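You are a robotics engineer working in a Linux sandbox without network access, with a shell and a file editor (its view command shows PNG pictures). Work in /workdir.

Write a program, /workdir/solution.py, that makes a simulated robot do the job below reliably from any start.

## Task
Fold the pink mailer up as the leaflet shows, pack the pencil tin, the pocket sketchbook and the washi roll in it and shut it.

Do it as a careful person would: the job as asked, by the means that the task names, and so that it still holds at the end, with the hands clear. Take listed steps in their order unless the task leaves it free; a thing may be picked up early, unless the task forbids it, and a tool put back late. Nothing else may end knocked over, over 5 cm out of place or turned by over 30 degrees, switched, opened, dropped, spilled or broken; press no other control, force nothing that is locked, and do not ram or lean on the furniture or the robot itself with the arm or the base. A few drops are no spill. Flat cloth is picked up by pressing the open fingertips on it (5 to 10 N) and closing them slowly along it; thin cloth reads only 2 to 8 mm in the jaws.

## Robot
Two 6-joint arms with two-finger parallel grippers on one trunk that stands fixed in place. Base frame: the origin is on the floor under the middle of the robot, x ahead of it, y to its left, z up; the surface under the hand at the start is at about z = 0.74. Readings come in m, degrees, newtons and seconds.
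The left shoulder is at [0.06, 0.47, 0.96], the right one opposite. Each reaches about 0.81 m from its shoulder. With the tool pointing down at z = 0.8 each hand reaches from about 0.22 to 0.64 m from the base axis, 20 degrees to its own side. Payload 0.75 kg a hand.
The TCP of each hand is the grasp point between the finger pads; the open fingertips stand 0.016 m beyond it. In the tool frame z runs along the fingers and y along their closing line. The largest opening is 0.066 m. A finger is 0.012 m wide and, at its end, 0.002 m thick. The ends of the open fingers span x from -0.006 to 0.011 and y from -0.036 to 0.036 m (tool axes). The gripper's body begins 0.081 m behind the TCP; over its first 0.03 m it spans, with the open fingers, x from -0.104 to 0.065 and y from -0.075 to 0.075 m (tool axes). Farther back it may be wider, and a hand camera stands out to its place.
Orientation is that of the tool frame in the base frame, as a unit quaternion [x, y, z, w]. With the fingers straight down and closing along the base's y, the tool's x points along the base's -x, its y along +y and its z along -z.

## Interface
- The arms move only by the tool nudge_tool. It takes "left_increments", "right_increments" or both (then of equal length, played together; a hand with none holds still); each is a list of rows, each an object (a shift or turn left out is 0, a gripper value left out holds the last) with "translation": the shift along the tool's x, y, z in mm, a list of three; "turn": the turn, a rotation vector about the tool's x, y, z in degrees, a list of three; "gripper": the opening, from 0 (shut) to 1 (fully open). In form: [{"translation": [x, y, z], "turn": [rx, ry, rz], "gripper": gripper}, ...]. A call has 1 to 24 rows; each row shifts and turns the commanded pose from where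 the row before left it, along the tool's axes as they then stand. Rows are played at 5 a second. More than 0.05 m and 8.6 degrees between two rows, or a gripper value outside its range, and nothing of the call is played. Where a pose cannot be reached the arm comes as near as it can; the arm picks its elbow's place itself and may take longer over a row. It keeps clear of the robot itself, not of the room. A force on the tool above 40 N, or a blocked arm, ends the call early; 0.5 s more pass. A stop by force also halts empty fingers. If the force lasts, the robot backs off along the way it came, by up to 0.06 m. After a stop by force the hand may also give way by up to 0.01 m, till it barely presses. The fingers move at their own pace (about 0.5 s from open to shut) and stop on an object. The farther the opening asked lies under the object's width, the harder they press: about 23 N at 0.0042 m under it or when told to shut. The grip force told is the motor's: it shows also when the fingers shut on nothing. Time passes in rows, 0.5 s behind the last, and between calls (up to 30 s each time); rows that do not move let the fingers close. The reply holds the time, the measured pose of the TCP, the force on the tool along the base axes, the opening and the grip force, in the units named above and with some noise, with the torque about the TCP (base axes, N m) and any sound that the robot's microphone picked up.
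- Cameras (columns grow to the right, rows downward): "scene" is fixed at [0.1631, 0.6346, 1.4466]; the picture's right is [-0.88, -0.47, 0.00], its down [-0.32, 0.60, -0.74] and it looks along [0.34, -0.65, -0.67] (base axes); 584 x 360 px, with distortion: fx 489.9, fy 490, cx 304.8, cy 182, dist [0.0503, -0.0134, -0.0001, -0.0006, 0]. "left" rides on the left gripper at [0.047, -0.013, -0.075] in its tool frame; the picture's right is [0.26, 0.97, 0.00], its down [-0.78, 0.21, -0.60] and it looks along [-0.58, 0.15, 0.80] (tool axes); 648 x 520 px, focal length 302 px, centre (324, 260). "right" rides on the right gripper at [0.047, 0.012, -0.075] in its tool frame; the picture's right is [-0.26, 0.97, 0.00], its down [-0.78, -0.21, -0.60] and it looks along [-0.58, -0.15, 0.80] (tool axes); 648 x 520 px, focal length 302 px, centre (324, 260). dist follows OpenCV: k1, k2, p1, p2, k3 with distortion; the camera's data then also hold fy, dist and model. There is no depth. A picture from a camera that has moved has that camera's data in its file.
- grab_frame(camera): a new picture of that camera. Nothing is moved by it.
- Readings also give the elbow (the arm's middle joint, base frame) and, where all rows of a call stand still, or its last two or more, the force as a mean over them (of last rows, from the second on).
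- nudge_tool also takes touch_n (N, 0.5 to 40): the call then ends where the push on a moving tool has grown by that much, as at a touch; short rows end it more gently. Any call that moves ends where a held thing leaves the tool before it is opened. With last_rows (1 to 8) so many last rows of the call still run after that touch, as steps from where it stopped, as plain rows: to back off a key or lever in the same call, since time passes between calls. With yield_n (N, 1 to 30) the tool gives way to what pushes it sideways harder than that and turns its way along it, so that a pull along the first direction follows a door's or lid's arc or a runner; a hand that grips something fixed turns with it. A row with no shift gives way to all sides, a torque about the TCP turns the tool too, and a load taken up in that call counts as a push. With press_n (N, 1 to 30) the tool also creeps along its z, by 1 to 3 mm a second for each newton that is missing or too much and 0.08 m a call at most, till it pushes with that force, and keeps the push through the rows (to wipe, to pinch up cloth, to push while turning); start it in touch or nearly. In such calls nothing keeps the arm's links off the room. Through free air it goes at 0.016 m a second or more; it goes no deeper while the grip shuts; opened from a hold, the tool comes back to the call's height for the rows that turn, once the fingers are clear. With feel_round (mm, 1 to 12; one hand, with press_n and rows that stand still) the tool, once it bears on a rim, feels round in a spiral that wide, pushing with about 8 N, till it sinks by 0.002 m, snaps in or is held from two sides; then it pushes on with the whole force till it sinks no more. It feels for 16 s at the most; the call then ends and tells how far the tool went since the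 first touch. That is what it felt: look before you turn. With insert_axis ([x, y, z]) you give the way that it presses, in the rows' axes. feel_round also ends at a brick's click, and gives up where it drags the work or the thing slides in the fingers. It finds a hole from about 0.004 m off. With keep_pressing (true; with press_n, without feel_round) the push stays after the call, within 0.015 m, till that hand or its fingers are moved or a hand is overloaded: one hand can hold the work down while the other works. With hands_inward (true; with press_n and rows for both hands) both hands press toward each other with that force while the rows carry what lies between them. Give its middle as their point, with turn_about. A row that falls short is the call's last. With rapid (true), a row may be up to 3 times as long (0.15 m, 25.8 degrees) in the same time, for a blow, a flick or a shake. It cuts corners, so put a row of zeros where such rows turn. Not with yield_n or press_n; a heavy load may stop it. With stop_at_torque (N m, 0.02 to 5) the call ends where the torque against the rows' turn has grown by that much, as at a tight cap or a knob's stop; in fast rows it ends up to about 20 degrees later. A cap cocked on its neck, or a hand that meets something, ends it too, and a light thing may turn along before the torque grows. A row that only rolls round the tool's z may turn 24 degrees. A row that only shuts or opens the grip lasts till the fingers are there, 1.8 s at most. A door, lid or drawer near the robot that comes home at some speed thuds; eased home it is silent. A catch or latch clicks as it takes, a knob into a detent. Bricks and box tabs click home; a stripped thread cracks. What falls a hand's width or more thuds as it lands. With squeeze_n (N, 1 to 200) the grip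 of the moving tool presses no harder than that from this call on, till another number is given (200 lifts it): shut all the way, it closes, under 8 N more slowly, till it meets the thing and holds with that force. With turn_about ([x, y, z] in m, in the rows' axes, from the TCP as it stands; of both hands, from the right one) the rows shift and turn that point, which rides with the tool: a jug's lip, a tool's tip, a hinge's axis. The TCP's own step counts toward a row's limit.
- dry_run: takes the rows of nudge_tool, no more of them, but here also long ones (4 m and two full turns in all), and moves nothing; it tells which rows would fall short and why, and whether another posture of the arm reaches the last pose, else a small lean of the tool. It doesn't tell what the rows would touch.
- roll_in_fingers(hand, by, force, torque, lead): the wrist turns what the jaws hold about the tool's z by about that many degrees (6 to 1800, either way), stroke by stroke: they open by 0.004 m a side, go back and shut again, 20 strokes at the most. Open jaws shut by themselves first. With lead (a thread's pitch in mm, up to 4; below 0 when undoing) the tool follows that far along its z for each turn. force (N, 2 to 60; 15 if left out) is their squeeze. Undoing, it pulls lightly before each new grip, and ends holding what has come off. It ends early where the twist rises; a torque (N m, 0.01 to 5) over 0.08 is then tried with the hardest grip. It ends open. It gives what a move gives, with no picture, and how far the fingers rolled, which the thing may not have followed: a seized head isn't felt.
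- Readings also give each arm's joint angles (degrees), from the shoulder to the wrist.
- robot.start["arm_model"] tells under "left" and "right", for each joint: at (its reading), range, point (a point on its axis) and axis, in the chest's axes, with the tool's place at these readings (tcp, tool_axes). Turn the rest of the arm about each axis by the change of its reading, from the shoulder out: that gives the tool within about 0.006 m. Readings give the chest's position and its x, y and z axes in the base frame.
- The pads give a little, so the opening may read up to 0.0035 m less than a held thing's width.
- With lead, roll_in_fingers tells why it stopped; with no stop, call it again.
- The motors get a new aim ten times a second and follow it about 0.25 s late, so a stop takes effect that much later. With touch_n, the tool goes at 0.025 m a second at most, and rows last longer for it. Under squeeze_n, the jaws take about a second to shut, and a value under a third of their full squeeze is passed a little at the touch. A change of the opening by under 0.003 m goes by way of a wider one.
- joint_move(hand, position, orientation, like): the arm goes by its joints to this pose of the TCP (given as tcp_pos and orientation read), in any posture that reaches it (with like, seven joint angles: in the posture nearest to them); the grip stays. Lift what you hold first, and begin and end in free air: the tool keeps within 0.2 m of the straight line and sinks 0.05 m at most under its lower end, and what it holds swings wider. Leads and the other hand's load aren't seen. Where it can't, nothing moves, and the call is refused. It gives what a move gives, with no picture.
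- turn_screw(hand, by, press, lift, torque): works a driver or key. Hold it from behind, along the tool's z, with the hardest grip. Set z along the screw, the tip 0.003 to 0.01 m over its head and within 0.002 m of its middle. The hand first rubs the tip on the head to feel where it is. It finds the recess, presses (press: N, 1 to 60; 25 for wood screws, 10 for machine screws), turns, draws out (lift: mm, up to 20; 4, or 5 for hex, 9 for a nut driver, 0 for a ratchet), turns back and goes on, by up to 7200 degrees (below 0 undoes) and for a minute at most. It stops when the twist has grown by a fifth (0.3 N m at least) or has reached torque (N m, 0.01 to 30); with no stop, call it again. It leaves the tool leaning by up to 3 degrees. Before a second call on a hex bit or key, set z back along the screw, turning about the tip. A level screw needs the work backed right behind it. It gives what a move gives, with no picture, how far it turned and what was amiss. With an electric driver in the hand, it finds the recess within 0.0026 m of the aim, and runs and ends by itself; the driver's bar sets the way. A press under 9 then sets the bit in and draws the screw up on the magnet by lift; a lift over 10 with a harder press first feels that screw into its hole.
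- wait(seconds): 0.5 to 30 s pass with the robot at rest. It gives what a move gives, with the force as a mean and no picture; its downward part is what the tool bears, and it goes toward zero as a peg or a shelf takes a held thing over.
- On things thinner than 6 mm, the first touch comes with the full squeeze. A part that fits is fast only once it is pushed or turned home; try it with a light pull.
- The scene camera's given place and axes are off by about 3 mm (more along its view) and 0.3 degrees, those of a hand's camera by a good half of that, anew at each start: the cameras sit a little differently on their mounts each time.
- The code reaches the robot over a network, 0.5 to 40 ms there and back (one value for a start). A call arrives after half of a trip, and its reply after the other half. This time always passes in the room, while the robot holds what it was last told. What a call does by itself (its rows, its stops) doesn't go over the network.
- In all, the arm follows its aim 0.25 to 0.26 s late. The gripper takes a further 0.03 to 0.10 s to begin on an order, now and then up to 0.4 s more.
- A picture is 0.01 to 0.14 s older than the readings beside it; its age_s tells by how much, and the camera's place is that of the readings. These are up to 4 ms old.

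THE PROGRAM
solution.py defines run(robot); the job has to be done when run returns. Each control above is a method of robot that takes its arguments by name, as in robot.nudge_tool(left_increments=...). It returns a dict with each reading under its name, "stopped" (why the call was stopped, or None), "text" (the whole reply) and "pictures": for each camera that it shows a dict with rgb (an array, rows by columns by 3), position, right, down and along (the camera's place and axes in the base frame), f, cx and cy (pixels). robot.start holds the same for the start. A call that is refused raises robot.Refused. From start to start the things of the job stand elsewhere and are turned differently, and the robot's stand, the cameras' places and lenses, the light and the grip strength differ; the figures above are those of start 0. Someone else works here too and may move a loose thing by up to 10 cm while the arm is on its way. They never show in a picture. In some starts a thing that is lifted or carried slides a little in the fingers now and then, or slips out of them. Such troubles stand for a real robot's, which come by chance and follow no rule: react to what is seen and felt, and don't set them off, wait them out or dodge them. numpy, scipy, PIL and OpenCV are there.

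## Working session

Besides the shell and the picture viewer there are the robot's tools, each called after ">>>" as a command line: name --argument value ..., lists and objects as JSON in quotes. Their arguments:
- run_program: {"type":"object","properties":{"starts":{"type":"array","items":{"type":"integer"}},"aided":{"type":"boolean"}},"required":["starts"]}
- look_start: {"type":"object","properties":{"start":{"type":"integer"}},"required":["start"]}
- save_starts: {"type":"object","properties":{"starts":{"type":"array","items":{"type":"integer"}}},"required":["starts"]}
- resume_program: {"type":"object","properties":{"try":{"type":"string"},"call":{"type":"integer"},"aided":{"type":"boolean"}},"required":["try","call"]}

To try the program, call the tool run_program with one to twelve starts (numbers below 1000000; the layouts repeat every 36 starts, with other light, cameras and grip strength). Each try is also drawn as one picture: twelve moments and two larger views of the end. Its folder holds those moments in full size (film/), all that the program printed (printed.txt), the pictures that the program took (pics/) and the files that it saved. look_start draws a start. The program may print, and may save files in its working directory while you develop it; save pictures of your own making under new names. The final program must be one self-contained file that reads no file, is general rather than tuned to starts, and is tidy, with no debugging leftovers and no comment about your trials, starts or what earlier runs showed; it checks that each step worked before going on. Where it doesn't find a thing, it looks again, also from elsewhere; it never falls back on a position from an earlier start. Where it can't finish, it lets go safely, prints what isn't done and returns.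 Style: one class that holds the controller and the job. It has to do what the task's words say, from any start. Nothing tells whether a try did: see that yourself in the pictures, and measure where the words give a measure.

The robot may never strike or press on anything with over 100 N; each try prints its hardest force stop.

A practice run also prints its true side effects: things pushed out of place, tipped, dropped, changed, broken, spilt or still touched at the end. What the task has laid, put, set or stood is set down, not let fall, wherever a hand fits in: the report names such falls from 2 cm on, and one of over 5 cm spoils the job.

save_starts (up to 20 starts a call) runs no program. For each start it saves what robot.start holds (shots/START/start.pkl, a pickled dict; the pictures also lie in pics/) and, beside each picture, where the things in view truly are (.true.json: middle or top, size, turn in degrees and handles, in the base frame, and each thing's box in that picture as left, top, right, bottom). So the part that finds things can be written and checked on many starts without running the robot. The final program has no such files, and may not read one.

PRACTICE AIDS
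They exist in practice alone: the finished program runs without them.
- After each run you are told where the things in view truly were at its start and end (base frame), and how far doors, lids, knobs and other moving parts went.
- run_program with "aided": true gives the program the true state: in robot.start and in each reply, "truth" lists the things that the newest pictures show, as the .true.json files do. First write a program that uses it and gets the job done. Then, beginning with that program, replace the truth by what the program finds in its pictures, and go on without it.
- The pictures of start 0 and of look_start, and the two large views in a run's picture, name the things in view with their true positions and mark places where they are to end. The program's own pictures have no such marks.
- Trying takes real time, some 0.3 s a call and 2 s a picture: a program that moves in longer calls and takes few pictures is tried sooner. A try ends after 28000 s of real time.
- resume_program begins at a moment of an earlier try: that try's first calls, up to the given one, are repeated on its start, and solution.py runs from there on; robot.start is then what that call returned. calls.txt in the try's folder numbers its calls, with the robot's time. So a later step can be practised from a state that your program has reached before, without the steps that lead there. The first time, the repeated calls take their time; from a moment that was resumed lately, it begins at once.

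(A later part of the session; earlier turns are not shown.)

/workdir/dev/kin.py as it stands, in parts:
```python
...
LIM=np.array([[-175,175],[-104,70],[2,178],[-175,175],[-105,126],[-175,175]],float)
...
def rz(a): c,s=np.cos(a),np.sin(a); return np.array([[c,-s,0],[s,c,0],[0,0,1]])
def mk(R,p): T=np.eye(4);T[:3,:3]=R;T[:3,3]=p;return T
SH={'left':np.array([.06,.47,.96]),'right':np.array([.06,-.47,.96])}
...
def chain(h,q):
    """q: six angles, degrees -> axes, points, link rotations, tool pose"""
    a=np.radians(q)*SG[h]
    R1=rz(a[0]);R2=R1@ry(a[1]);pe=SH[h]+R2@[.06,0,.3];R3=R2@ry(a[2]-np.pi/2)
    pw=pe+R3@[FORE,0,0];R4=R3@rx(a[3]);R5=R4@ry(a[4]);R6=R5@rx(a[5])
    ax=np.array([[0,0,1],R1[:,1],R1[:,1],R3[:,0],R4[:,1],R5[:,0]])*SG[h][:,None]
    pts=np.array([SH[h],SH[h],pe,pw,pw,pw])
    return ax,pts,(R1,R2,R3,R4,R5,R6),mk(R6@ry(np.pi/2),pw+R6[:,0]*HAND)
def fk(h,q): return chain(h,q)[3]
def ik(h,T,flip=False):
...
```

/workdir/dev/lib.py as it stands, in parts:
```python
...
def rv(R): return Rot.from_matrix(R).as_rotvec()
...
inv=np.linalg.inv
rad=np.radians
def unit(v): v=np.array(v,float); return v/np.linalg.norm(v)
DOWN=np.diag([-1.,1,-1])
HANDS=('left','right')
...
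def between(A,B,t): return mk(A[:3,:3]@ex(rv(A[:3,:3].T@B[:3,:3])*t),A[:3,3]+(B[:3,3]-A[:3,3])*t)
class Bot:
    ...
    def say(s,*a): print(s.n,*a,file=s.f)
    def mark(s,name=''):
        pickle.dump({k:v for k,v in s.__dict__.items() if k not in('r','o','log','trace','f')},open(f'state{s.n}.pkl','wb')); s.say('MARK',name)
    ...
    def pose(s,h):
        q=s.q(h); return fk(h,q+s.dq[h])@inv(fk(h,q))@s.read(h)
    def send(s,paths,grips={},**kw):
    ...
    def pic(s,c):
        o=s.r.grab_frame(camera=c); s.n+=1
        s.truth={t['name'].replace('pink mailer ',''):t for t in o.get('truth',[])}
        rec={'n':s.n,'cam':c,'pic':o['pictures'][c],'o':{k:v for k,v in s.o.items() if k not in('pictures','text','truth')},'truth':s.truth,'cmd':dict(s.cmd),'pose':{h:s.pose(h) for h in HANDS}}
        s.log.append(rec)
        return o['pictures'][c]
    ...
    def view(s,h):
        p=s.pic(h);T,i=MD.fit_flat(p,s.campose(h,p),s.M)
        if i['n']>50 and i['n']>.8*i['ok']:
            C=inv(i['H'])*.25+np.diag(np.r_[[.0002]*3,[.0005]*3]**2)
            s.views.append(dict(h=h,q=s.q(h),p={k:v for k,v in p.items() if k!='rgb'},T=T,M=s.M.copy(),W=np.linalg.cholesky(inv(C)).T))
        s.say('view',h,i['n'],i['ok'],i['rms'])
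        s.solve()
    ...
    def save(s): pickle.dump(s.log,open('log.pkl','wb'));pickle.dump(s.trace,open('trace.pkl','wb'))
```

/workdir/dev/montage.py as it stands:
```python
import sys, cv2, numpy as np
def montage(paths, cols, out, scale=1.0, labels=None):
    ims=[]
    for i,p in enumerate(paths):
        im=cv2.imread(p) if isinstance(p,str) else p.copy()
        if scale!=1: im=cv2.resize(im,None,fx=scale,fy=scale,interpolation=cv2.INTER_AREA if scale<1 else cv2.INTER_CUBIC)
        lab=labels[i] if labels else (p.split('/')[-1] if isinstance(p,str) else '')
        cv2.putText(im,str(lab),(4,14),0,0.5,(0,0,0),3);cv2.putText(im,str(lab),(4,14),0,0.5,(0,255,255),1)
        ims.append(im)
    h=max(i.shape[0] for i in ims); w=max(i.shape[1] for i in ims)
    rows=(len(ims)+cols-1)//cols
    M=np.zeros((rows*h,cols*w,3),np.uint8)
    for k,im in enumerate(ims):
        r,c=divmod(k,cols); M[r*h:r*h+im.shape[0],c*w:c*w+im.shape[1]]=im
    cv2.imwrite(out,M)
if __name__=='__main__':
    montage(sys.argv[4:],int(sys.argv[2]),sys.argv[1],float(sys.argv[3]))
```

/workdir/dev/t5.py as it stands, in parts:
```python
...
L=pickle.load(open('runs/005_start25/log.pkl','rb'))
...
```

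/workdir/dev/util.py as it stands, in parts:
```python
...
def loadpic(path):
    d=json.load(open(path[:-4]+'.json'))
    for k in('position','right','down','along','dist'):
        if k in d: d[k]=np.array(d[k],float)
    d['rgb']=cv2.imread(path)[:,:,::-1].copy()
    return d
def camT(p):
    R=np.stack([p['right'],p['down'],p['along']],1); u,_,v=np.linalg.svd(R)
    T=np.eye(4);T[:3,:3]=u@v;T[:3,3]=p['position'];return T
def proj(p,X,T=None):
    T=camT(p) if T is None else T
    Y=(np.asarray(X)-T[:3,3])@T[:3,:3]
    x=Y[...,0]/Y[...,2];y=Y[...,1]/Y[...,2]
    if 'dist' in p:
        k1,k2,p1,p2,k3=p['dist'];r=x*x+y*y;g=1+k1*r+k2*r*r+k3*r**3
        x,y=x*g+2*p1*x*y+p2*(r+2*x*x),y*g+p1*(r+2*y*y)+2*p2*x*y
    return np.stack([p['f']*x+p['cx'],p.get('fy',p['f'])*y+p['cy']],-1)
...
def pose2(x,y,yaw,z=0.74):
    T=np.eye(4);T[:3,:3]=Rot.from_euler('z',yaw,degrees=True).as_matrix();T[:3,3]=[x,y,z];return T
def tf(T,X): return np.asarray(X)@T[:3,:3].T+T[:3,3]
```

View /workdir/view/a.png

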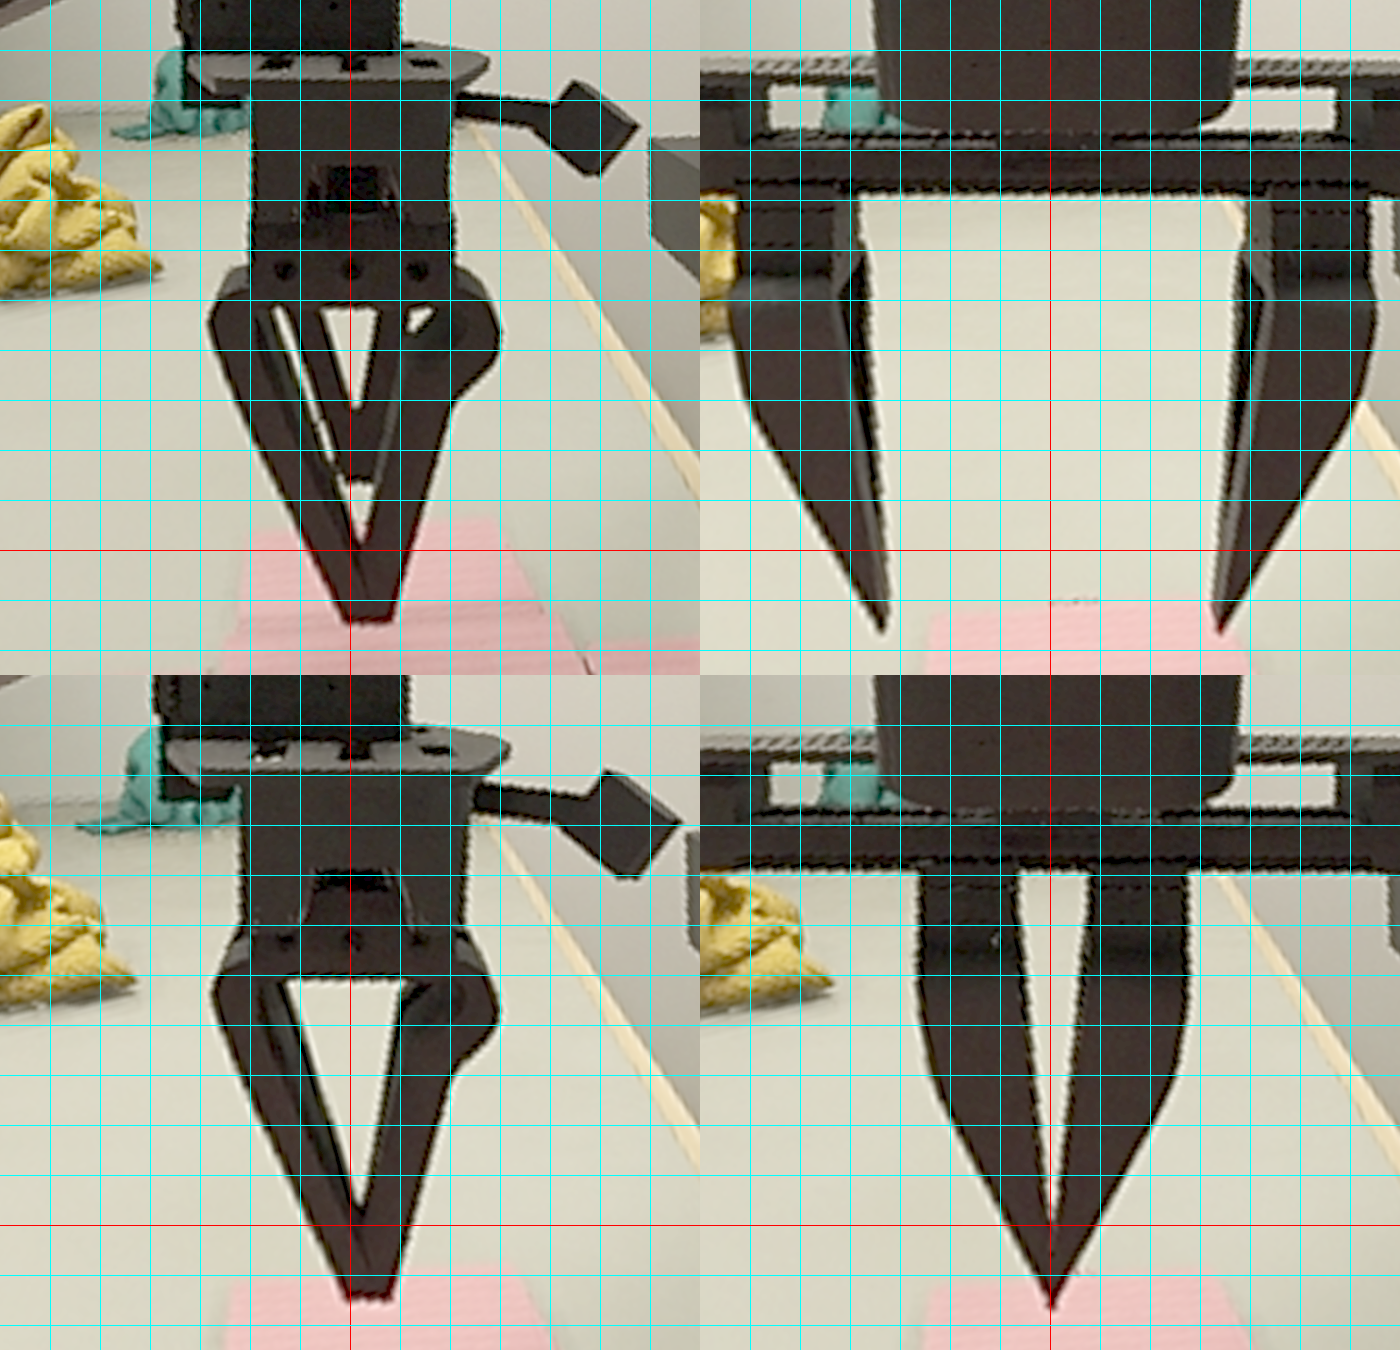

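```bash
cd /workdir; cat > dev/t6.py <<'EOF'
from t5 import *
r=L[2];o=r['o'];Tr=mk(Rot.from_quat(o['left_orientation']).as_matrix(),o['left_tcp_pos'])
print('cam in tool at view 8',(inv(Tr)@camT(r['pic']))[:3,3]*1000, six(o['left_joint angles'])-ik('left',r['cmd']['left']),six(o['left_joint angles']))
Tr=pickle.load(open('runs/005_start25/trace.pkl','rb'))
for t in Tr:
    if 23<=t['n']<=143 and t['n']%2:
        o=t['o'];c=t['cmd']['right'];qc=ik('right',c)
        print(t['n'],(c[:3,3]-[.36,-.1,.8])*1000,(np.array(o['right_tcp_pos'])-c[:3,3])*1000,(six(o['right_joint angles'])-qc).round(1),o['right_force'])
EOF
cd dev; ln -sfn ../runs runs; python3 t6.py
```

```text
cam in tool at view 8 [ 49.01 -13.11 -78.48] [ 0.15  2.81 -6.71 -0.83  2.58  1.89] [39.2 67.4 19.8 33.9 86.5 98.7]
23 [0. 0. 0.] [-1.4  1.9 -6.6] [ 0.2  1.3 -1.  -0.3  0.6  0.6] [3.9, 3.9, -2.3]
25 [0. 0. 4.] [-2.3  1.4 -6.9] [ 0.2  1.  -0.3  0.3 -0.2 -0. ] [2.8, 3.3, -3.3]
27 [0. 0. 8.] [-2.7  1.1 -6.9] [ 0.2  1.  -0.2  0.4 -0.2 -0.2] [2.4, 1.9, -4.1]
29 [ 0.  0. 12.] [-2.7  0.9 -6.8] [ 0.2  0.9 -0.1  0.4 -0.3 -0.3] [1.6, 3.9, -3.0]
31 [ 0.  0. 16.] [-2.9  0.4 -6.8] [ 0.2  0.9 -0.   0.3 -0.3 -0.1] [2.0, 2.0, -3.7]
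33 [ 0.  0. 20.] [-3.6 -0.3 -7.7] [ 0.2  1.   0.1  0.3 -0.2 -0.1] [1.3, 0.7, -3.7]
35 [ 0.  0. 16.] [-3.4 -0.2 -3.3] [ 0.2  0.4 -0.   0.   0.4  0.3] [1.4, 0.7, -0.9]
37 [ 0.  0. 12.] [-1.6  1.3  1.4] [ 0.2 -0.1 -0.1  0.1  0.2  0.1] [0.6, 0.6, 0.5]
39 [0. 0. 8.] [-0.2  2.2  5.8] [ 0.1 -0.6 -0.2  0.   0.3  0.2] [0.0, -0.2, 1.2]
41 [0. 0. 4.] [-0.2  2.5  6.2] [ 0.1 -0.6 -0.3  0.   0.4  0.3] [-0.3, -0.9, 2.3]
43 [0. 0. 0.] [0.5 2.8 7. ] [ 0.1 -0.7 -0.4  0.   0.4  0.2] [0.1, 0.1, 1.9]
45 [ 0.  0. -4.] [1.  3.2 7.2] [ 0.1 -0.7 -0.3  0.1  0.2  0.3] [0.2, -0.4, 2.4]
47 [ 0.  0. -8.] [0.6 3.  7.7] [ 0.1 -0.8 -0.3  0.   0.3  0.3] [0.5, 1.8, 2.0]
49 [  0.   0. -12.] [-0.3  2.6  5.6] [ 0.1 -0.6 -0.2  0.1  0.4  0.2] [-0.2, -0.8, 1.5]
51 [  0.   0. -16.] [0.7 3.  6.5] [ 0.1 -0.6 -0.3  0.2  0.2  0. ] [0.3, 0.5, 2.4]
53 [  0.   0. -20.] [0.2 2.8 5.6] [ 0.1 -0.5 -0.2  0.2  0.2  0.1] [-0.4, -0.1, 2.4]
55 [  0.   0. -16.] [0.  2.4 1.2] [ 0.1 -0.  -0.2  0.4 -0.2 -0.3] [0.4, 0.7, -0.7]
57 [  0.   0. -12.] [-1.2  1.3 -3.2] [ 0.1  0.5 -0.1  0.5 -0.2 -0.3] [0.0, 0.2, -1.5]
59 [ 0.  0. -8.] [-2.4  0.  -7.2] [ 0.1  1.  -0.1  0.4 -0.2 -0.2] [1.3, 1.8, -3.4]
61 [ 0.  0. -4.] [-2.3 -0.2 -7.2] [ 0.1  0.9 -0.   0.4 -0.2 -0.2] [2.1, 1.2, -3.9]
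63 [0. 0. 0.] [-3.  -1.1 -9.2] [ 0.1  1.1 -0.1  0.3 -0.2 -0.3] [0.0, 0.3, -1.8]
65 [4. 0. 0.] [-4.8 -1.8 -7.6] [ 0.2  0.8  0.4  0.3 -0.2  0. ] [-0.3, 0.0, -3.7]
67 [8. 0. 0.] [-3.9  0.  -3.7] [ 0.3  0.4  0.2  0.3 -0.1  0.1] [-1.5, -1.6, -1.3]
69 [12.  0.  0.] [-3.5  0.7 -0.7] [ 0.3 -0.1  0.4  0.4 -0.2  0.1] [-2.3, -1.9, 0.0]
71 [16.  0.  0.] [-3.3  0.5  1.6] [ 0.3 -0.5  0.6  0.4 -0.3  0. ] [-3.2, -2.4, 0.8]
73 [20.  0.  0.] [-2.5  1.5  4.6] [ 0.3 -0.7  0.4  0.3 -0.1  0.2] [-4.5, -2.9, -0.4]
75 [16.  0.  0.] [1.2 2.  4.5] [-0.1 -0.3 -0.4  0.2  0.3 -0.1] [1.3, 1.7, 0.6]
77 [12.  0.  0.] [1.  1.4 1.2] [-0.   0.  -0.4  0.1  0.2 -0.1] [2.4, 1.9, -0.1]
79 [8. 0. 0.] [ 0.6  0.2 -1.9] [-0.1  0.5 -0.5  0.1  0.2 -0.2] [3.6, 2.4, -1.7]
81 [4. 0. 0.] [ 0.  -1.  -4.7] [-0.2  0.9 -0.4  0.1  0.4 -0.3] [4.2, 3.6, -2.5]
83 [0. 0. 0.] [ 0.7 -1.3 -5.2] [-0.3  0.9 -0.6  0.1  0.3 -0.3] [4.4, 4.1, -2.8]
85 [-4.  0.  0.] [ 0.2 -0.8 -5.6] [-0.1  0.9 -0.4  0.1  0.2 -0.2] [2.8, 3.4, -2.8]
87 [-8.  0.  0.] [ 0.9 -1.2 -6.1] [-0.2  1.  -0.5  0.1  0.3 -0.3] [4.2, 4.4, -2.4]
89 [-12.   0.   0.] [ 0.1 -1.  -5.4] [-0.1  0.9 -0.5  0.1  0.2 -0.3] [3.9, 4.3, -2.1]
91 [-16.   0.   0.] [ 1.2 -1.3 -4.8] [-0.3  0.9 -0.5  0.1  0.4 -0.4] [4.1, 3.3, -2.6]
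93 [-20.   0.   0.] [ 1.1 -0.1 -4.5] [-0.1  0.9 -0.7  0.1  0.4 -0.1] [3.3, 3.8, -1.7]
95 [-16.   0.   0.] [-2.6 -0.2 -4. ] [ 0.2  0.5  0.1  0.2 -0.   0.1] [1.0, -0.4, -1.0]
97 [-12.   0.   0.] [-3.1  0.  -2.1] [ 0.3  0.1  0.3  0.3 -0.2  0. ] [-0.9, -0.4, -0.6]
99 [-8.  0.  0.] [-3.3 -0.1  0. ] [ 0.3 -0.3  0.5  0.4 -0.3  0.1] [-2.4, -1.6, -1.1]
101 [-4.  0.  0.] [-2.7  1.9  3.7] [ 0.4 -0.6  0.4  0.3 -0.2  0.3] [-3.8, -3.3, -0.2]
103 [0. 0. 0.] [-2.6  2.3  4.5] [ 0.4 -0.7  0.2  0.2 -0.1  0.2] [-3.7, -3.3, 1.8]
105 [0. 4. 0.] [ 0.  -0.2  3.4] [-0.  -0.6  0.4  0.3 -0.2 -0. ] [-3.6, -3.3, 0.5]
107 [0. 8. 0.] [ 0.3 -0.6  3.9] [-0.1 -0.6  0.4  0.3 -0.2 -0.2] [-2.5, -3.8, 1.2]
109 [ 0. 12.  0.] [-0.5 -1.2  2.9] [-0.1 -0.7  0.5  0.4 -0.3 -0.3] [-3.1, -3.9, 0.9]
111 [ 0. 16.  0.] [ 1.  -0.3  4. ] [-0.1 -0.6  0.2  0.2 -0.1 -0.1] [-2.8, -3.1, 0.8]
113 [ 0. 20.  0.] [ 0.8 -0.3  4. ] [-0.1 -0.6  0.2  0.2 -0.  -0.1] [-2.7, -3.5, 1.0]
115 [ 0. 16.  0.] [0.7 3.8 4. ] [ 0.3 -0.2 -0.6  0.   0.2  0.2] [0.8, 1.0, 1.3]
117 [ 0. 12.  0.] [-1.4  2.6 -0.3] [ 0.3  0.2 -0.5  0.1  0.2  0.2] [2.8, 2.7, 0.3]
119 [0. 8. 0.] [-2.4  1.9 -3.4] [ 0.3  0.6 -0.4  0.1  0.3  0.2] [2.5, 2.5, -1.8]
121 [0. 4. 0.] [-2.3  0.8 -5.6] [ 0.2  0.9 -0.4  0.1  0.3  0.1] [3.4, 4.4, -3.3]
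123 [0. 0. 0.] [-2.5  1.  -5.8] [ 0.2  0.9 -0.4  0.1  0.2  0.1] [3.8, 3.5, -3.3]
125 [ 0. -4.  0.] [-2.   1.6 -5.8] [ 0.3  1.  -0.5  0.1  0.2  0.1] [3.5, 3.8, -2.1]
127 [ 0. -8.  0.] [-2.7  1.5 -5.7] [ 0.3  1.  -0.5  0.2  0.2  0.1] [4.7, 2.9, -2.0]
129 [  0. -12.   0.] [-1.9  1.6 -5.1] [ 0.3  0.9 -0.6  0.1  0.3  0. ] [4.0, 3.5, -3.0]
131 [  0. -16.   0.] [-2.   2.4 -5.2] [ 0.3  1.  -0.6  0.2  0.3  0.2] [3.0, 3.1, -2.8]
133 [  0. -20.   0.] [-1.6  1.4 -4.8] [ 0.2  1.  -0.6  0.2  0.4  0.1] [3.4, 2.9, -1.8]
135 [  0. -16.   0.] [-1.7 -2.5 -4.5] [-0.2  0.5  0.2  0.5  0.1 -0.3] [-0.2, 0.3, -1.7]
137 [  0. -12.   0.] [-1.7 -1.8 -2. ] [-0.1  0.1  0.3  0.5 -0.1 -0.3] [-0.8, -1.4, -1.3]
139 [ 0. -8.  0.] [-0.1 -0.7  1.3] [-0.1 -0.3  0.3  0.5 -0.3 -0.3] [-1.8, -2.8, -0.2]
141 [ 0. -4.  0.] [ 0.9 -0.4  3.9] [-0.2 -0.6  0.3  0.3 -0.1 -0.3] [-2.4, -4.1, 0.1]
143 [0. 0. 0.] [ 1.1 -1.   3.8] [-0.2 -0.6  0.3  0.4 -0.2 -0.4] [-3.2, -4.1, 0.4]
```

```bash
cd /workdir/dev; cat > t7.py <<'EOF'
from t5 import *
def jac(h,q):
    ax,pts,Rs,T=chain(h,q); return np.r_[np.cross(ax,T[:3,3]-pts).T,ax.T]
Tr=pickle.load(open('runs/005_start25/trace.pkl','rb'))
E=[];U=[]
for t in Tr:
    if 24<=t['n']<=143:
        o=t['o'];c=t['cmd']['right'];qc=ik('right',c);q=six(o['right_joint angles'])
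        E.append(q-qc);U.append(jac('right',q).T@np.r_[o['right_force'],o['right_moment']])
E=np.array(E);U=np.array(U)
for j in range(6):
    a=np.polyfit(E[:,j],U[:,j],1);print(j,a,'Nm/deg, corr',np.corrcoef(E[:,j],U[:,j])[0,1].round(2),np.percentile(E[:,j],[8,92]),np.percentile(U[:,j],[8,92]))
kp=np.array([np.polyfit(E[:,j],U[:,j],1)[0] for j in range(6)])
J=jac('right',q);C=J@np.diag(rad(1/kp))@J.T;print(C[:3,:3]*1000,'mm/N')
EOF
python3 t7.py
```

```text
0 [ 0.42 -0.08] Nm/deg, corr 0.29 [-0.18  0.32] [-0.39  0.35]
1 [0.58 0.13] Nm/deg, corr 0.61 [-0.66  1.02] [-0.79  1.1 ]
2 [2.79 0.15] Nm/deg, corr 0.92 [-0.51  0.41] [-1.45  1.39]
3 [-0.2   0.04] Nm/deg, corr -0.35 [0.04 0.44] [-0.12  0.1 ]
4 [-1.11 -0.09] Nm/deg, corr -0.49 [-0.27  0.36] [-0.85  0.67]
5 [-0.04 -0.  ] Nm/deg, corr -0.23 [-0.31  0.25] [-0.05  0.05]
[[ 5.81 -3.59  2.13]
 [-3.59  3.67  1.7 ]
 [ 2.13  1.7   7.12]] mm/N
```

```bash
cd /workdir; python3 - <<'EOF'
import sys; sys.path.insert(0,'dev')
from util import *; from montage import montage
ims=[]
for i in (2,7,10,13,24,35):
    p=loadpic(f'shots/{i}/pics/000_scene.png');im=(255*(p['rgb'][:,:,::-1]/255.)**.6).astype(np.uint8).copy()
    for z,x,c in((.833,.16,(0,255,0)),(.74,.16,(0,0,255))):
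        P=np.array([[x,y,z] for y in np.linspace(-.6,.6,30)]);uv=proj(p,P)
        cv2.polylines(im,[uv.astype(np.int32)],False,c,1)
    ims.append(im)
montage(ims,3,'view/a.png',1.0,[2,7,10,13,24,35])
EOF
```

```text
(no output)
```

View /workdir/view/a.png

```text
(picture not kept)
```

```bash
cd /workdir; ls dev runs; python3 - <<'EOF'
import sys; sys.path.insert(0,'dev')
from util import *
import json
# table edge / leaflet positions relative to the mailer, from scene pictures rectified on the table plane
from montage import montage
ims=[]
s=.5;xs=np.arange(850,50,-1/s)/1000;ys=np.arange(500,-600,-1/s)/1000
X=np.stack(np.broadcast_arrays(xs[:,None],ys[None],0.741),-1)
ids=[0,1,5,8,11,13,14,15,17,19,22,26,28,31,33,34]
for i in ids:
    p=loadpic(f'shots/{i}/pics/000_scene.png');uv=proj(p,X).astype(np.float32)
    im=cv2.remap(p['rgb'][:,:,::-1],uv[...,0],uv[...,1],cv2.INTER_LINEAR)
    cv2.line(im,(0,int((850-170)*s)),(999,int((850-170)*s)),(0,255,0),1);cv2.line(im,(int(500*s),0),(int(500*s),999),(0,255,0),1)
    ims.append(im)
montage(ims,4,'view/a.png',.8,ids)
EOF
```

```text
dev:
__pycache__
kin.py
lib.py
model.py
montage.py
runs
sheet.py
t1.py
t2.py
t2b.py
t3.py
t4.py
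t5.py
t6.py
t7.py
util.py

runs:
003_start2
004_start20
004_start25
004_start7
005_start25
```

View /workdir/view/a.png

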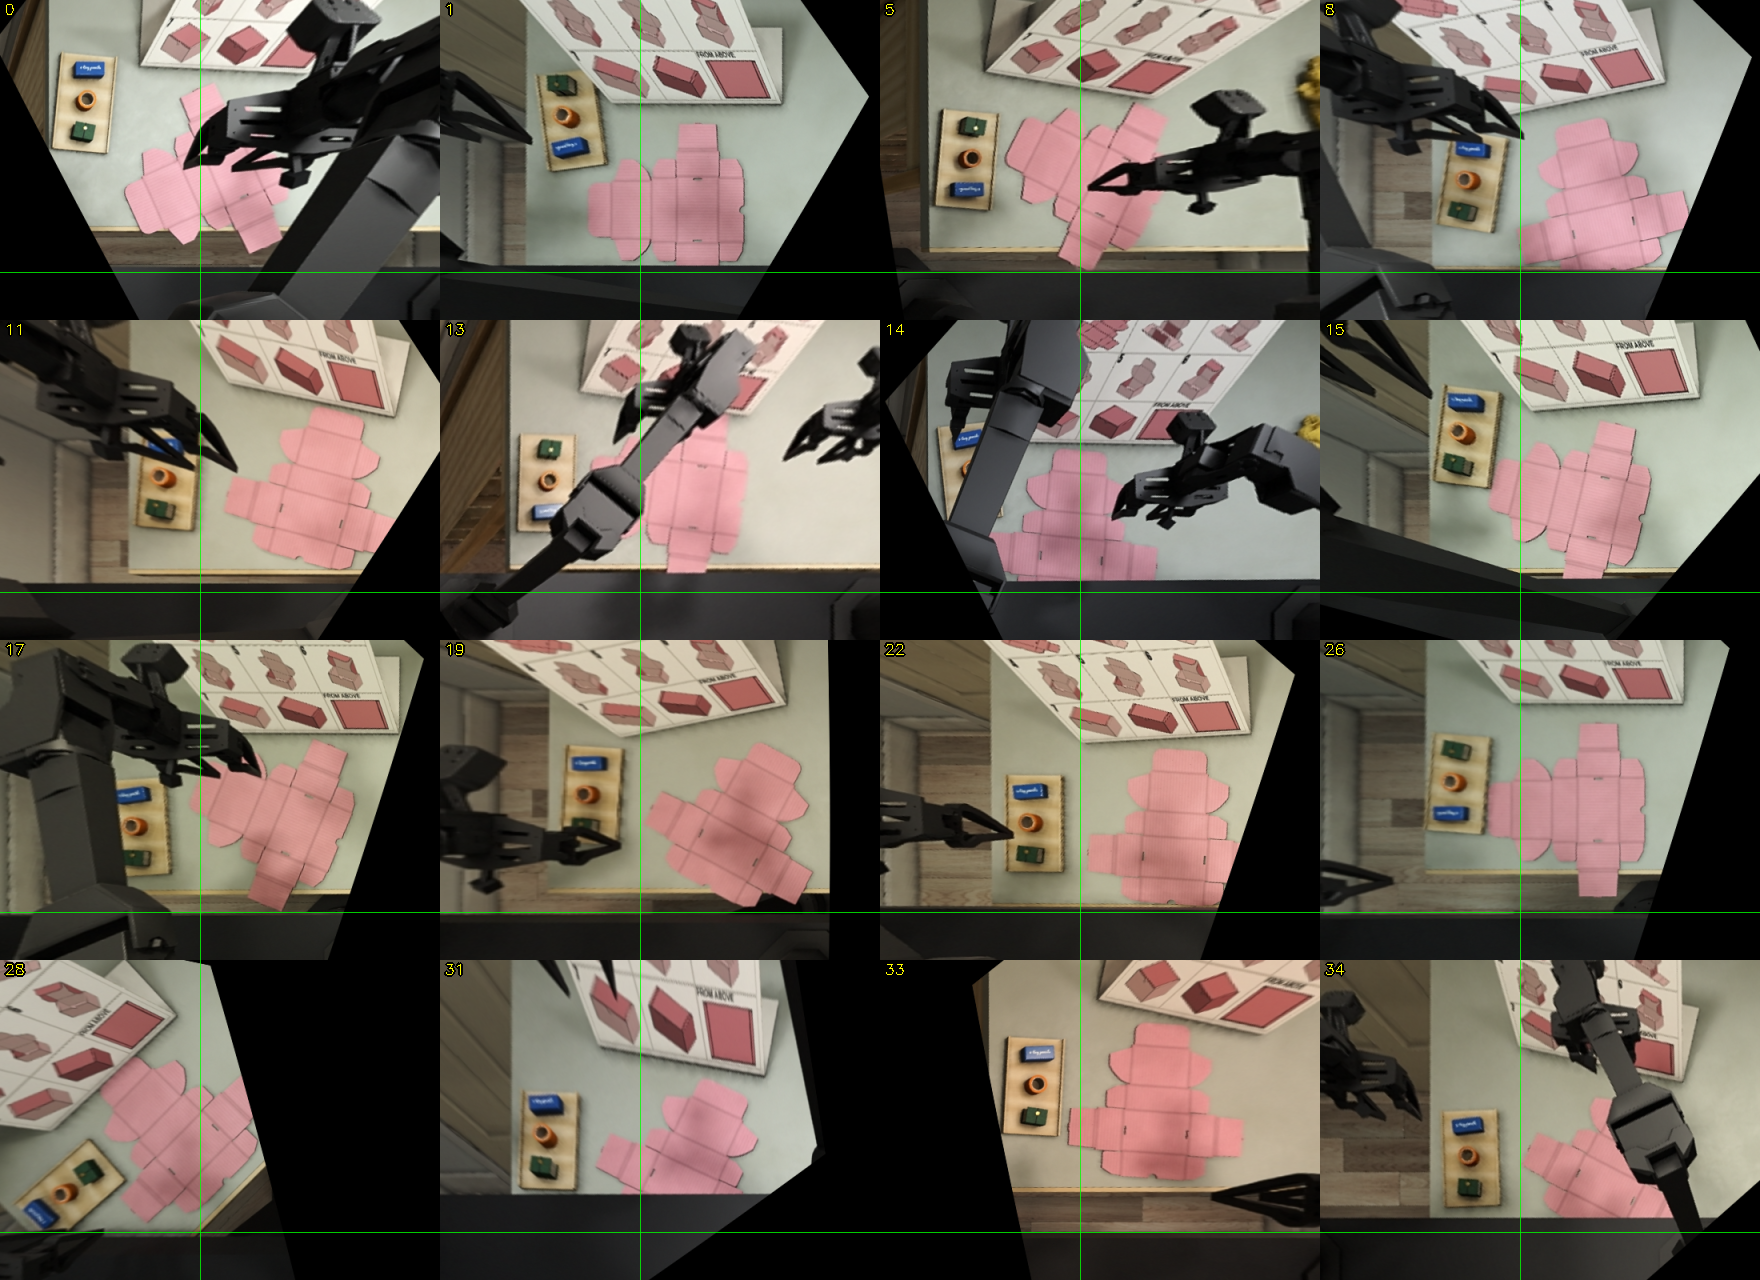

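```bash
cd /workdir; cat >> dev/lib.py <<'EOF'

import warnings; warnings.simplefilter('ignore')
BAND=np.array([.22,.82,.47,.2,.28,.25]); KP=np.array([1.5,2.2,2.8,.5,.6,.3])
TIP=np.array([.004,0,.0155])
def jac(h,q,p=None):
    ax,pts,Rs,T=chain(h,q); return np.r_[np.cross(ax,(T[:3,3] if p is None else p)-pts).T,ax.T]
def aim(z,y):
    z=unit(z);y=unit(np.array(y,float)-z*np.dot(y,z));return np.stack([np.cross(y,z),y,z],1)
def tilt(az,t):
    """pointing direction: t degrees off straight down, heading az"""
    return np.array([np.sin(rad(t))*np.cos(rad(az)),np.sin(rad(t))*np.sin(rad(az)),-np.cos(rad(t))])
class Bot2(Bot):
    def __init__(s,robot,resume=None):
        s.dirn={h:np.zeros(6) for h in HANDS}; s.bias={h:np.array([0,.17,-.07,0,0,0]) for h in HANDS}; s.goal={}; s.force={h:np.zeros(3) for h in HANDS}
        super().__init__(robot,resume)
        for h in HANDS: s.goal.setdefault(h,s.pose(h))
    def at(s,p,R,finger=0,gap=.066):
        R=s.M[:3,:3]@R
        return mk(R,tf(s.M,np.array(p,float)/1000)-R@(TIP+[0,finger*gap/2,0]))
    def tip(s,h,finger=0,T=None):
        T=s.pose(h) if T is None else T
        return tf(inv(s.M)@T,TIP+[0,finger*s.o[h+'_finger_gap']/2,0])*1000
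    def dense(s,h,keys,speed):
        """keys: [(T,F)] -> rows"""
        out=[];A=s.goal[h];FA=s.force[h];qa=ik(h,A)
        for B,FB in keys:
            qb=ik(h,B)
            if qb is None or (qb<LIM[:,0]+2).any() or (qb>LIM[:,1]-2).any(): raise RuntimeError(f'unreachable {h} {qb} {B[:3,3]}')
            n=int(max(1,np.ceil(max(np.linalg.norm(B[:3,3]-A[:3,3])/(speed*.2),np.linalg.norm(rv(A[:3,:3].T@B[:3,:3]))/rad(6),np.abs(qb-qa).max()/9)-1e-6)))
            out+=[(between(A,B,(i+1)/n),FA+(FB-FA)*(i+1)/n) for i in range(n)];A,FA,qa=B,FB,qb
        return out
    def command(s,h,T,F):
        q=ik(h,T)
        if q is None: raise RuntimeError(f'unreachable {h} {T[:3,3]}')
        s.dirn[h]=np.clip(s.dirn[h]+(q-ik(h,s.goal[h]))/.12,-1,1)
        s.goal[h]=T;s.force[h]=F
        return fk(h,q-s.dq[h]-s.bias[h]+BAND*s.dirn[h]+jac(h,q,tf(T,TIP))[:3].T@F/KP)
    def move(s,speed=.12,grips={},hold=0,**keys):
        paths={}
        for h,K in keys.items():
            K=K if isinstance(K,list) else [K]
            K=[(k[0],s.M[:3,:3]@np.array(k[1],float)) if isinstance(k,tuple) else (k,np.zeros(3)) for k in K]
            P=[];last=s.cmd[h]
            for T,F in s.dense(h,K,speed):
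                C=s.command(h,T,F)
                n=int(np.ceil(max(np.linalg.norm(C[:3,3]-last[:3,3])/.048,np.linalg.norm(rv(last[:3,:3].T@C[:3,:3]))/rad(8.4),1e-6)))
                P+=[between(last,C,(i+1)/n) for i in range(n)];last=C
            paths[h]=P+P[-1:]*hold
        s.send(paths,grips)
    def travel(s,h,T,grip=None,hold=1):
        q0=ik(h,s.goal[h]);q1=ik(h,T)
        if q1 is None: raise RuntimeError(f'unreachable {h} {T[:3,3]}')
        n=1
        while True:
            P=[fk(h,q0+(q1-q0)*i/n) for i in range(n+1)]
            if np.abs(q1-q0).max()/n<8.9 and all(np.linalg.norm(a[:3,3]-b[:3,3])<.034 and np.linalg.norm(rv(a[:3,:3].T@b[:3,:3]))<rad(5.9) for a,b in zip(P,P[1:])): break
            n+=1
        s.move(.175,{h:grip},hold,**{h:P[1:]})
    def err(s,h): return ik(h,s.pose(h))-ik(h,s.goal[h])
    def settle(s,h,tol=.8,n=4):
        for k in range(n):
            d=s.tip(h)-s.tip(h,T=s.goal[h])
            if np.linalg.norm(d)<tol: break
            e=s.err(h);big=np.abs(e)>np.array([.06,.06,.08,.15,.15,.3])
            same=s.dirn[h]*-np.sign(e)>.9
            s.bias[h]+=np.where(big&same,e*.9,0)
            s.dirn[h]=np.where(big,-np.sign(e),s.dirn[h])
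            s.send({h:[s.command(h,s.goal[h],s.force[h])]})
        s.say('settle',h,k,s.tip(h)-s.tip(h,T=s.goal[h]),'bias',s.bias[h])
    def show(s,h,name=''):
        s.say(name,h,'tip',s.tip(h),'err',s.tip(h)-s.tip(h,T=s.goal[h]),'F',s.M[:3,:3].T@np.array(s.o[h+'_force']),'gap',s.o[h+'_finger_gap'])
    def angles(s,c='scene',name=''):
        s.pic(c)
        m=s.truth.get('pink mailer')
        ab=lambda k:''.join(w[0] for w in k.split()).upper()
        s.say(name,'ANG',{ab(k):round(t['now']) for k,t in s.truth.items() if 'now' in t and abs(t['now'])>.6},'box',m and (tf(inv(s.M),m['centre'])*1000,round(m['yaw']-np.degrees(np.arctan2(s.M[1,0],s.M[0,0])),1),m['tilt']))
    def calibrate(s):
        tr={t['name']:t for t in s.r.start['truth']}
        m=tr['pink mailer']; s.M0=s.M=pose2(*m['centre'][:2],m['yaw'])
        for h in HANDS[::-1]:
            other='left' if h=='right' else 'right'
            sg=1 if other=='left' else -1
            s.travel(other,mk(DOWN,[0.33,0.36*sg,1.0]))
            Tc=inv(mk(Rot.from_quat(s.r.start[h+'_orientation']).as_matrix(),s.r.start[h+'_tcp_pos']))@camT(s.r.start['pictures'][h])
            az=np.degrees(np.arctan2(*(s.M[:2,3]-SH[h][:2])[::-1]))
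            for yaw,daz,tl,dist in((0,0,20,.28),(80,40,30,.22),(0,-60,35,.2),(-80,0,15,.26)):
                R=aim(tilt(az+daz*sg,tl),rz(rad(az+yaw*sg))@[0,1,0])
                d=unit((R@Tc[:3,:3])@[0,-0.3,1])
                T=mk(R,tf(s.M,[0,.04,0])-d*dist-R@Tc[:3,3]);q=ik(h,T)
                if q is None or (q<LIM[:,0]+5).any() or (q>LIM[:,1]-5).any() or q[4]<15 or q[2]<35 or T[0,3]>.5 or T[0,3]<.2: s.say('skip',q);continue
                s.travel(h,T,hold=2);s.view(h);s.goal[h]=fk(h,ik(h,s.cmd[h])+s.dq[h]+s.bias[h]-BAND*s.dirn[h])
        s.say('calib',s.x[:12],s.x[12:24],s.x[24:],s.chi)
EOF
cat > solution.py <<'EOF'
import sys; sys.path.insert(0,'/workdir/dev')
from lib import *
def run(robot):
    b=Bot2(robot)
    try:
        b.calibrate()
        RL=aim(tilt(-20,35),[1,0,0])
        if abs(ik('left',b.at([-40,20,40],RL))[5])>120: RL=aim(tilt(-20,35),[-1,0,0])
        b.travel('left',b.at([-40,20,60],RL),0)
        b.move(left=b.at([-40,20,8],RL));b.settle('left');b.show('left')
        for z in(5,3,1,-1):
            b.move(.02,left=b.at([-40,20,z],RL));b.show('left',z)
        b.mark('touch')
        for F in([0,0,-5],[0,0,-10],[0,0,-15],[5,0,-15],[-5,0,-15],[0,5,-15],[0,-5,-15],[0,0,-15],[0,0,-10]):
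            b.move(left=(b.at([-40,20,3],RL),F),hold=3);b.show('left',F);b.say(b.q('left')-ik('left',b.cmd['left']),b.o['left_mean force'],b.o['left_moment'])
        b.angles()
        RR=aim(tilt(180,40),[1,0,0])
        if abs(ik('right',b.at([132,-78,40],RR))[5])>120: RR=aim(tilt(180,40),[-1,0,0])
        b.travel('right',b.at([133,-78,50],RR),0)
        b.move(right=b.at([133,-78,8],RR));b.settle('right')
        for z in(4,2,1,0,-1):
            b.move(.02,right=b.at([133,-78,z],RR));b.show('right',z)
        b.mark('at ear')
        b.move(.02,right=b.at([127.5,-78,.5],RR));b.show('right')
        b.move(.02,right=(b.at([127.1,-78,.5],RR),[-4,0,0]));b.show('right')
        for a in(5,10,20,30,45):
            c,s=np.cos(rad(a)),np.sin(rad(a))
            b.move(.02,right=(b.at([80+47*c,-78,1+47*s],RR),[-4*c,0,-4*s]));b.show('right',a)
            if a in(10,45): b.angles()
    finally: b.save()
EOF
```

```text
(no output)
```

>>> run_program --starts '[25]' --aided true

```text
start 25: the program ran to its end; ended at 79 s after 58 calls; force stops 0; side effects: parcel is still touched; picture: runs/006_start25/film.png
truly, at the start (base frame, m): pink mailer middle [0.337, -0.049, 0.741], turned -84.0 degrees; pencil tin middle [0.524, 0.239, 0.754], turned -85.0 degrees; pink mailer inside top [0.341, -0.049, 0.743], turned -84.0 degrees; pocket sketchbook middle [0.37, 0.239, 0.754], turned -6.0 degrees; washi roll middle [0.448, 0.239, 0.754], turned -90.0 degrees; pink mailer back wall middle [0.419, -0.041, 0.741], turned to -0.0 degrees (shut 90.0, open 0.0); pink mailer front wall middle [0.254, -0.058, 0.741], turned to 0.0 degrees (shut 90.0, open 0.0); pink mailer left outer wall middle [0.325, 0.065, 0.741], turned to -0.0 degrees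 (shut 90.0, open 0.0); pink mailer right outer wall middle [0.348, -0.164, 0.741], turned to -0.0 degrees (shut 90.0, open 0.0); pink mailer left back ear middle [0.408, 0.061, 0.741], turned to 0.0 degrees (shut 90.0, open 0.0); pink mailer right back ear middle [0.428, -0.143, 0.741], turned to 0.0 degrees (shut 90.0, open 0.0); pink mailer left front ear middle [0.245, 0.044, 0.741], turned to -0.0 degrees (shut 90.0, open 0.0); pink mailer right front ear middle [0.266, -0.16, 0.741], turned to -0.0 degrees (shut 90.0, open 0.0); order board middle [0.448, 0.239, 0.745], turned -90.0 degrees; pink mailer left wall top middle [0.322, 0.1, 0.741], turned to -0.0 degrees (shut 90.0, open 0.0); pink mailer lid middle [0.5, -0.033, 0.741], turned to -0.0 degrees (shut 90.0, open 0.0)
truly, at the end (base frame, m): pink mailer middle [0.333, -0.049, 0.741], turned -85.0 degrees; pencil tin middle [0.524, 0.24, 0.754], turned -85.0 degrees; pink mailer inside top [0.337, -0.048, 0.743], turned -85.0 degrees; pocket sketchbook middle [0.37, 0.24, 0.754], turned -6.0 degrees; washi roll middle [0.448, 0.24, 0.754], turned -90.0 degrees; pink mailer right front ear middle [0.262, -0.158, 0.742], turned to -0.0 degrees (shut 90.0, open 0.0); pink mailer left outer wall middle [0.322, 0.066, 0.742], turned to 0.7 degrees (shut 90.0, open 0.0); pink mailer back wall middle [0.416, -0.041, 0.742], turned to 0.1 degrees (shut 90.0, open 0.0); pink mailer left back ear middle [0.405, 0.061, 0.742], turned to 0.1 degrees (shut 90.0, open 0.0); pink mailer right outer wall middle [0.344, -0.163, 0.742], turned to 0.3 degrees (shut 90.0, open 0.0); pink mailer right wall top middle [0.347, -0.198, 0.742], turned to -0.1 degrees (shut 90.0, open 0.0); pink mailer right inner wall middle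 [0.351, -0.232, 0.742], turned to -0.0 degrees (shut 90.0, open 0.0); pink mailer left wall top middle [0.319, 0.101, 0.742], turned to 0.1 degrees (shut 90.0, open 0.0); pink mailer left front ear middle [0.242, 0.046, 0.741], turned to 0.0 degrees (shut 90.0, open 0.0); pink mailer front wall middle [0.251, -0.056, 0.742], turned to -0.0 degrees (shut 90.0, open 0.0); pink mailer left inner wall middle [0.316, 0.134, 0.743], turned to 0.0 degrees (shut 90.0, open 0.0)
truly, parts that move: pink mailer back wall turns from 90 (shut) to 0 (open) degrees: -0 at the start, -0 to 0.2 on the way, 0.1 at the end; pink mailer front wall turns from 90 (shut) to 0 (open) degrees: 0 at the start, 0 to 0.2 on the way, -0 at the end; pink mailer left outer wall turns from 90 (shut) to 0 (open) degrees: -0 at the start, -0 to 1 on the way, 0.7 at the end; pink mailer right outer wall turns from 90 (shut) to 0 (open) degrees: -0 at the start, -0 to 0.3 on the way, 0.3 at the end; pink mailer left back ear turns from 90 (shut) to 0 (open) degrees: 0 at the start, 0 to 0.1 on the way, 0.1 at the end; pink mailer right back ear turns from 90 (shut) to 0 (open) degrees: 0 at the start, 0 to 0.1 on the way, 0.1 at the end; pink mailer left front ear turns from 90 (shut) to 0 (open) degrees: -0 at the start, -0 to -0 on the way, 0 at the end; pink mailer right front ear turns from 90 (shut) to 0 (open) degrees: -0 at the start, -0 to 0.2 on the way, -0 at the end
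```

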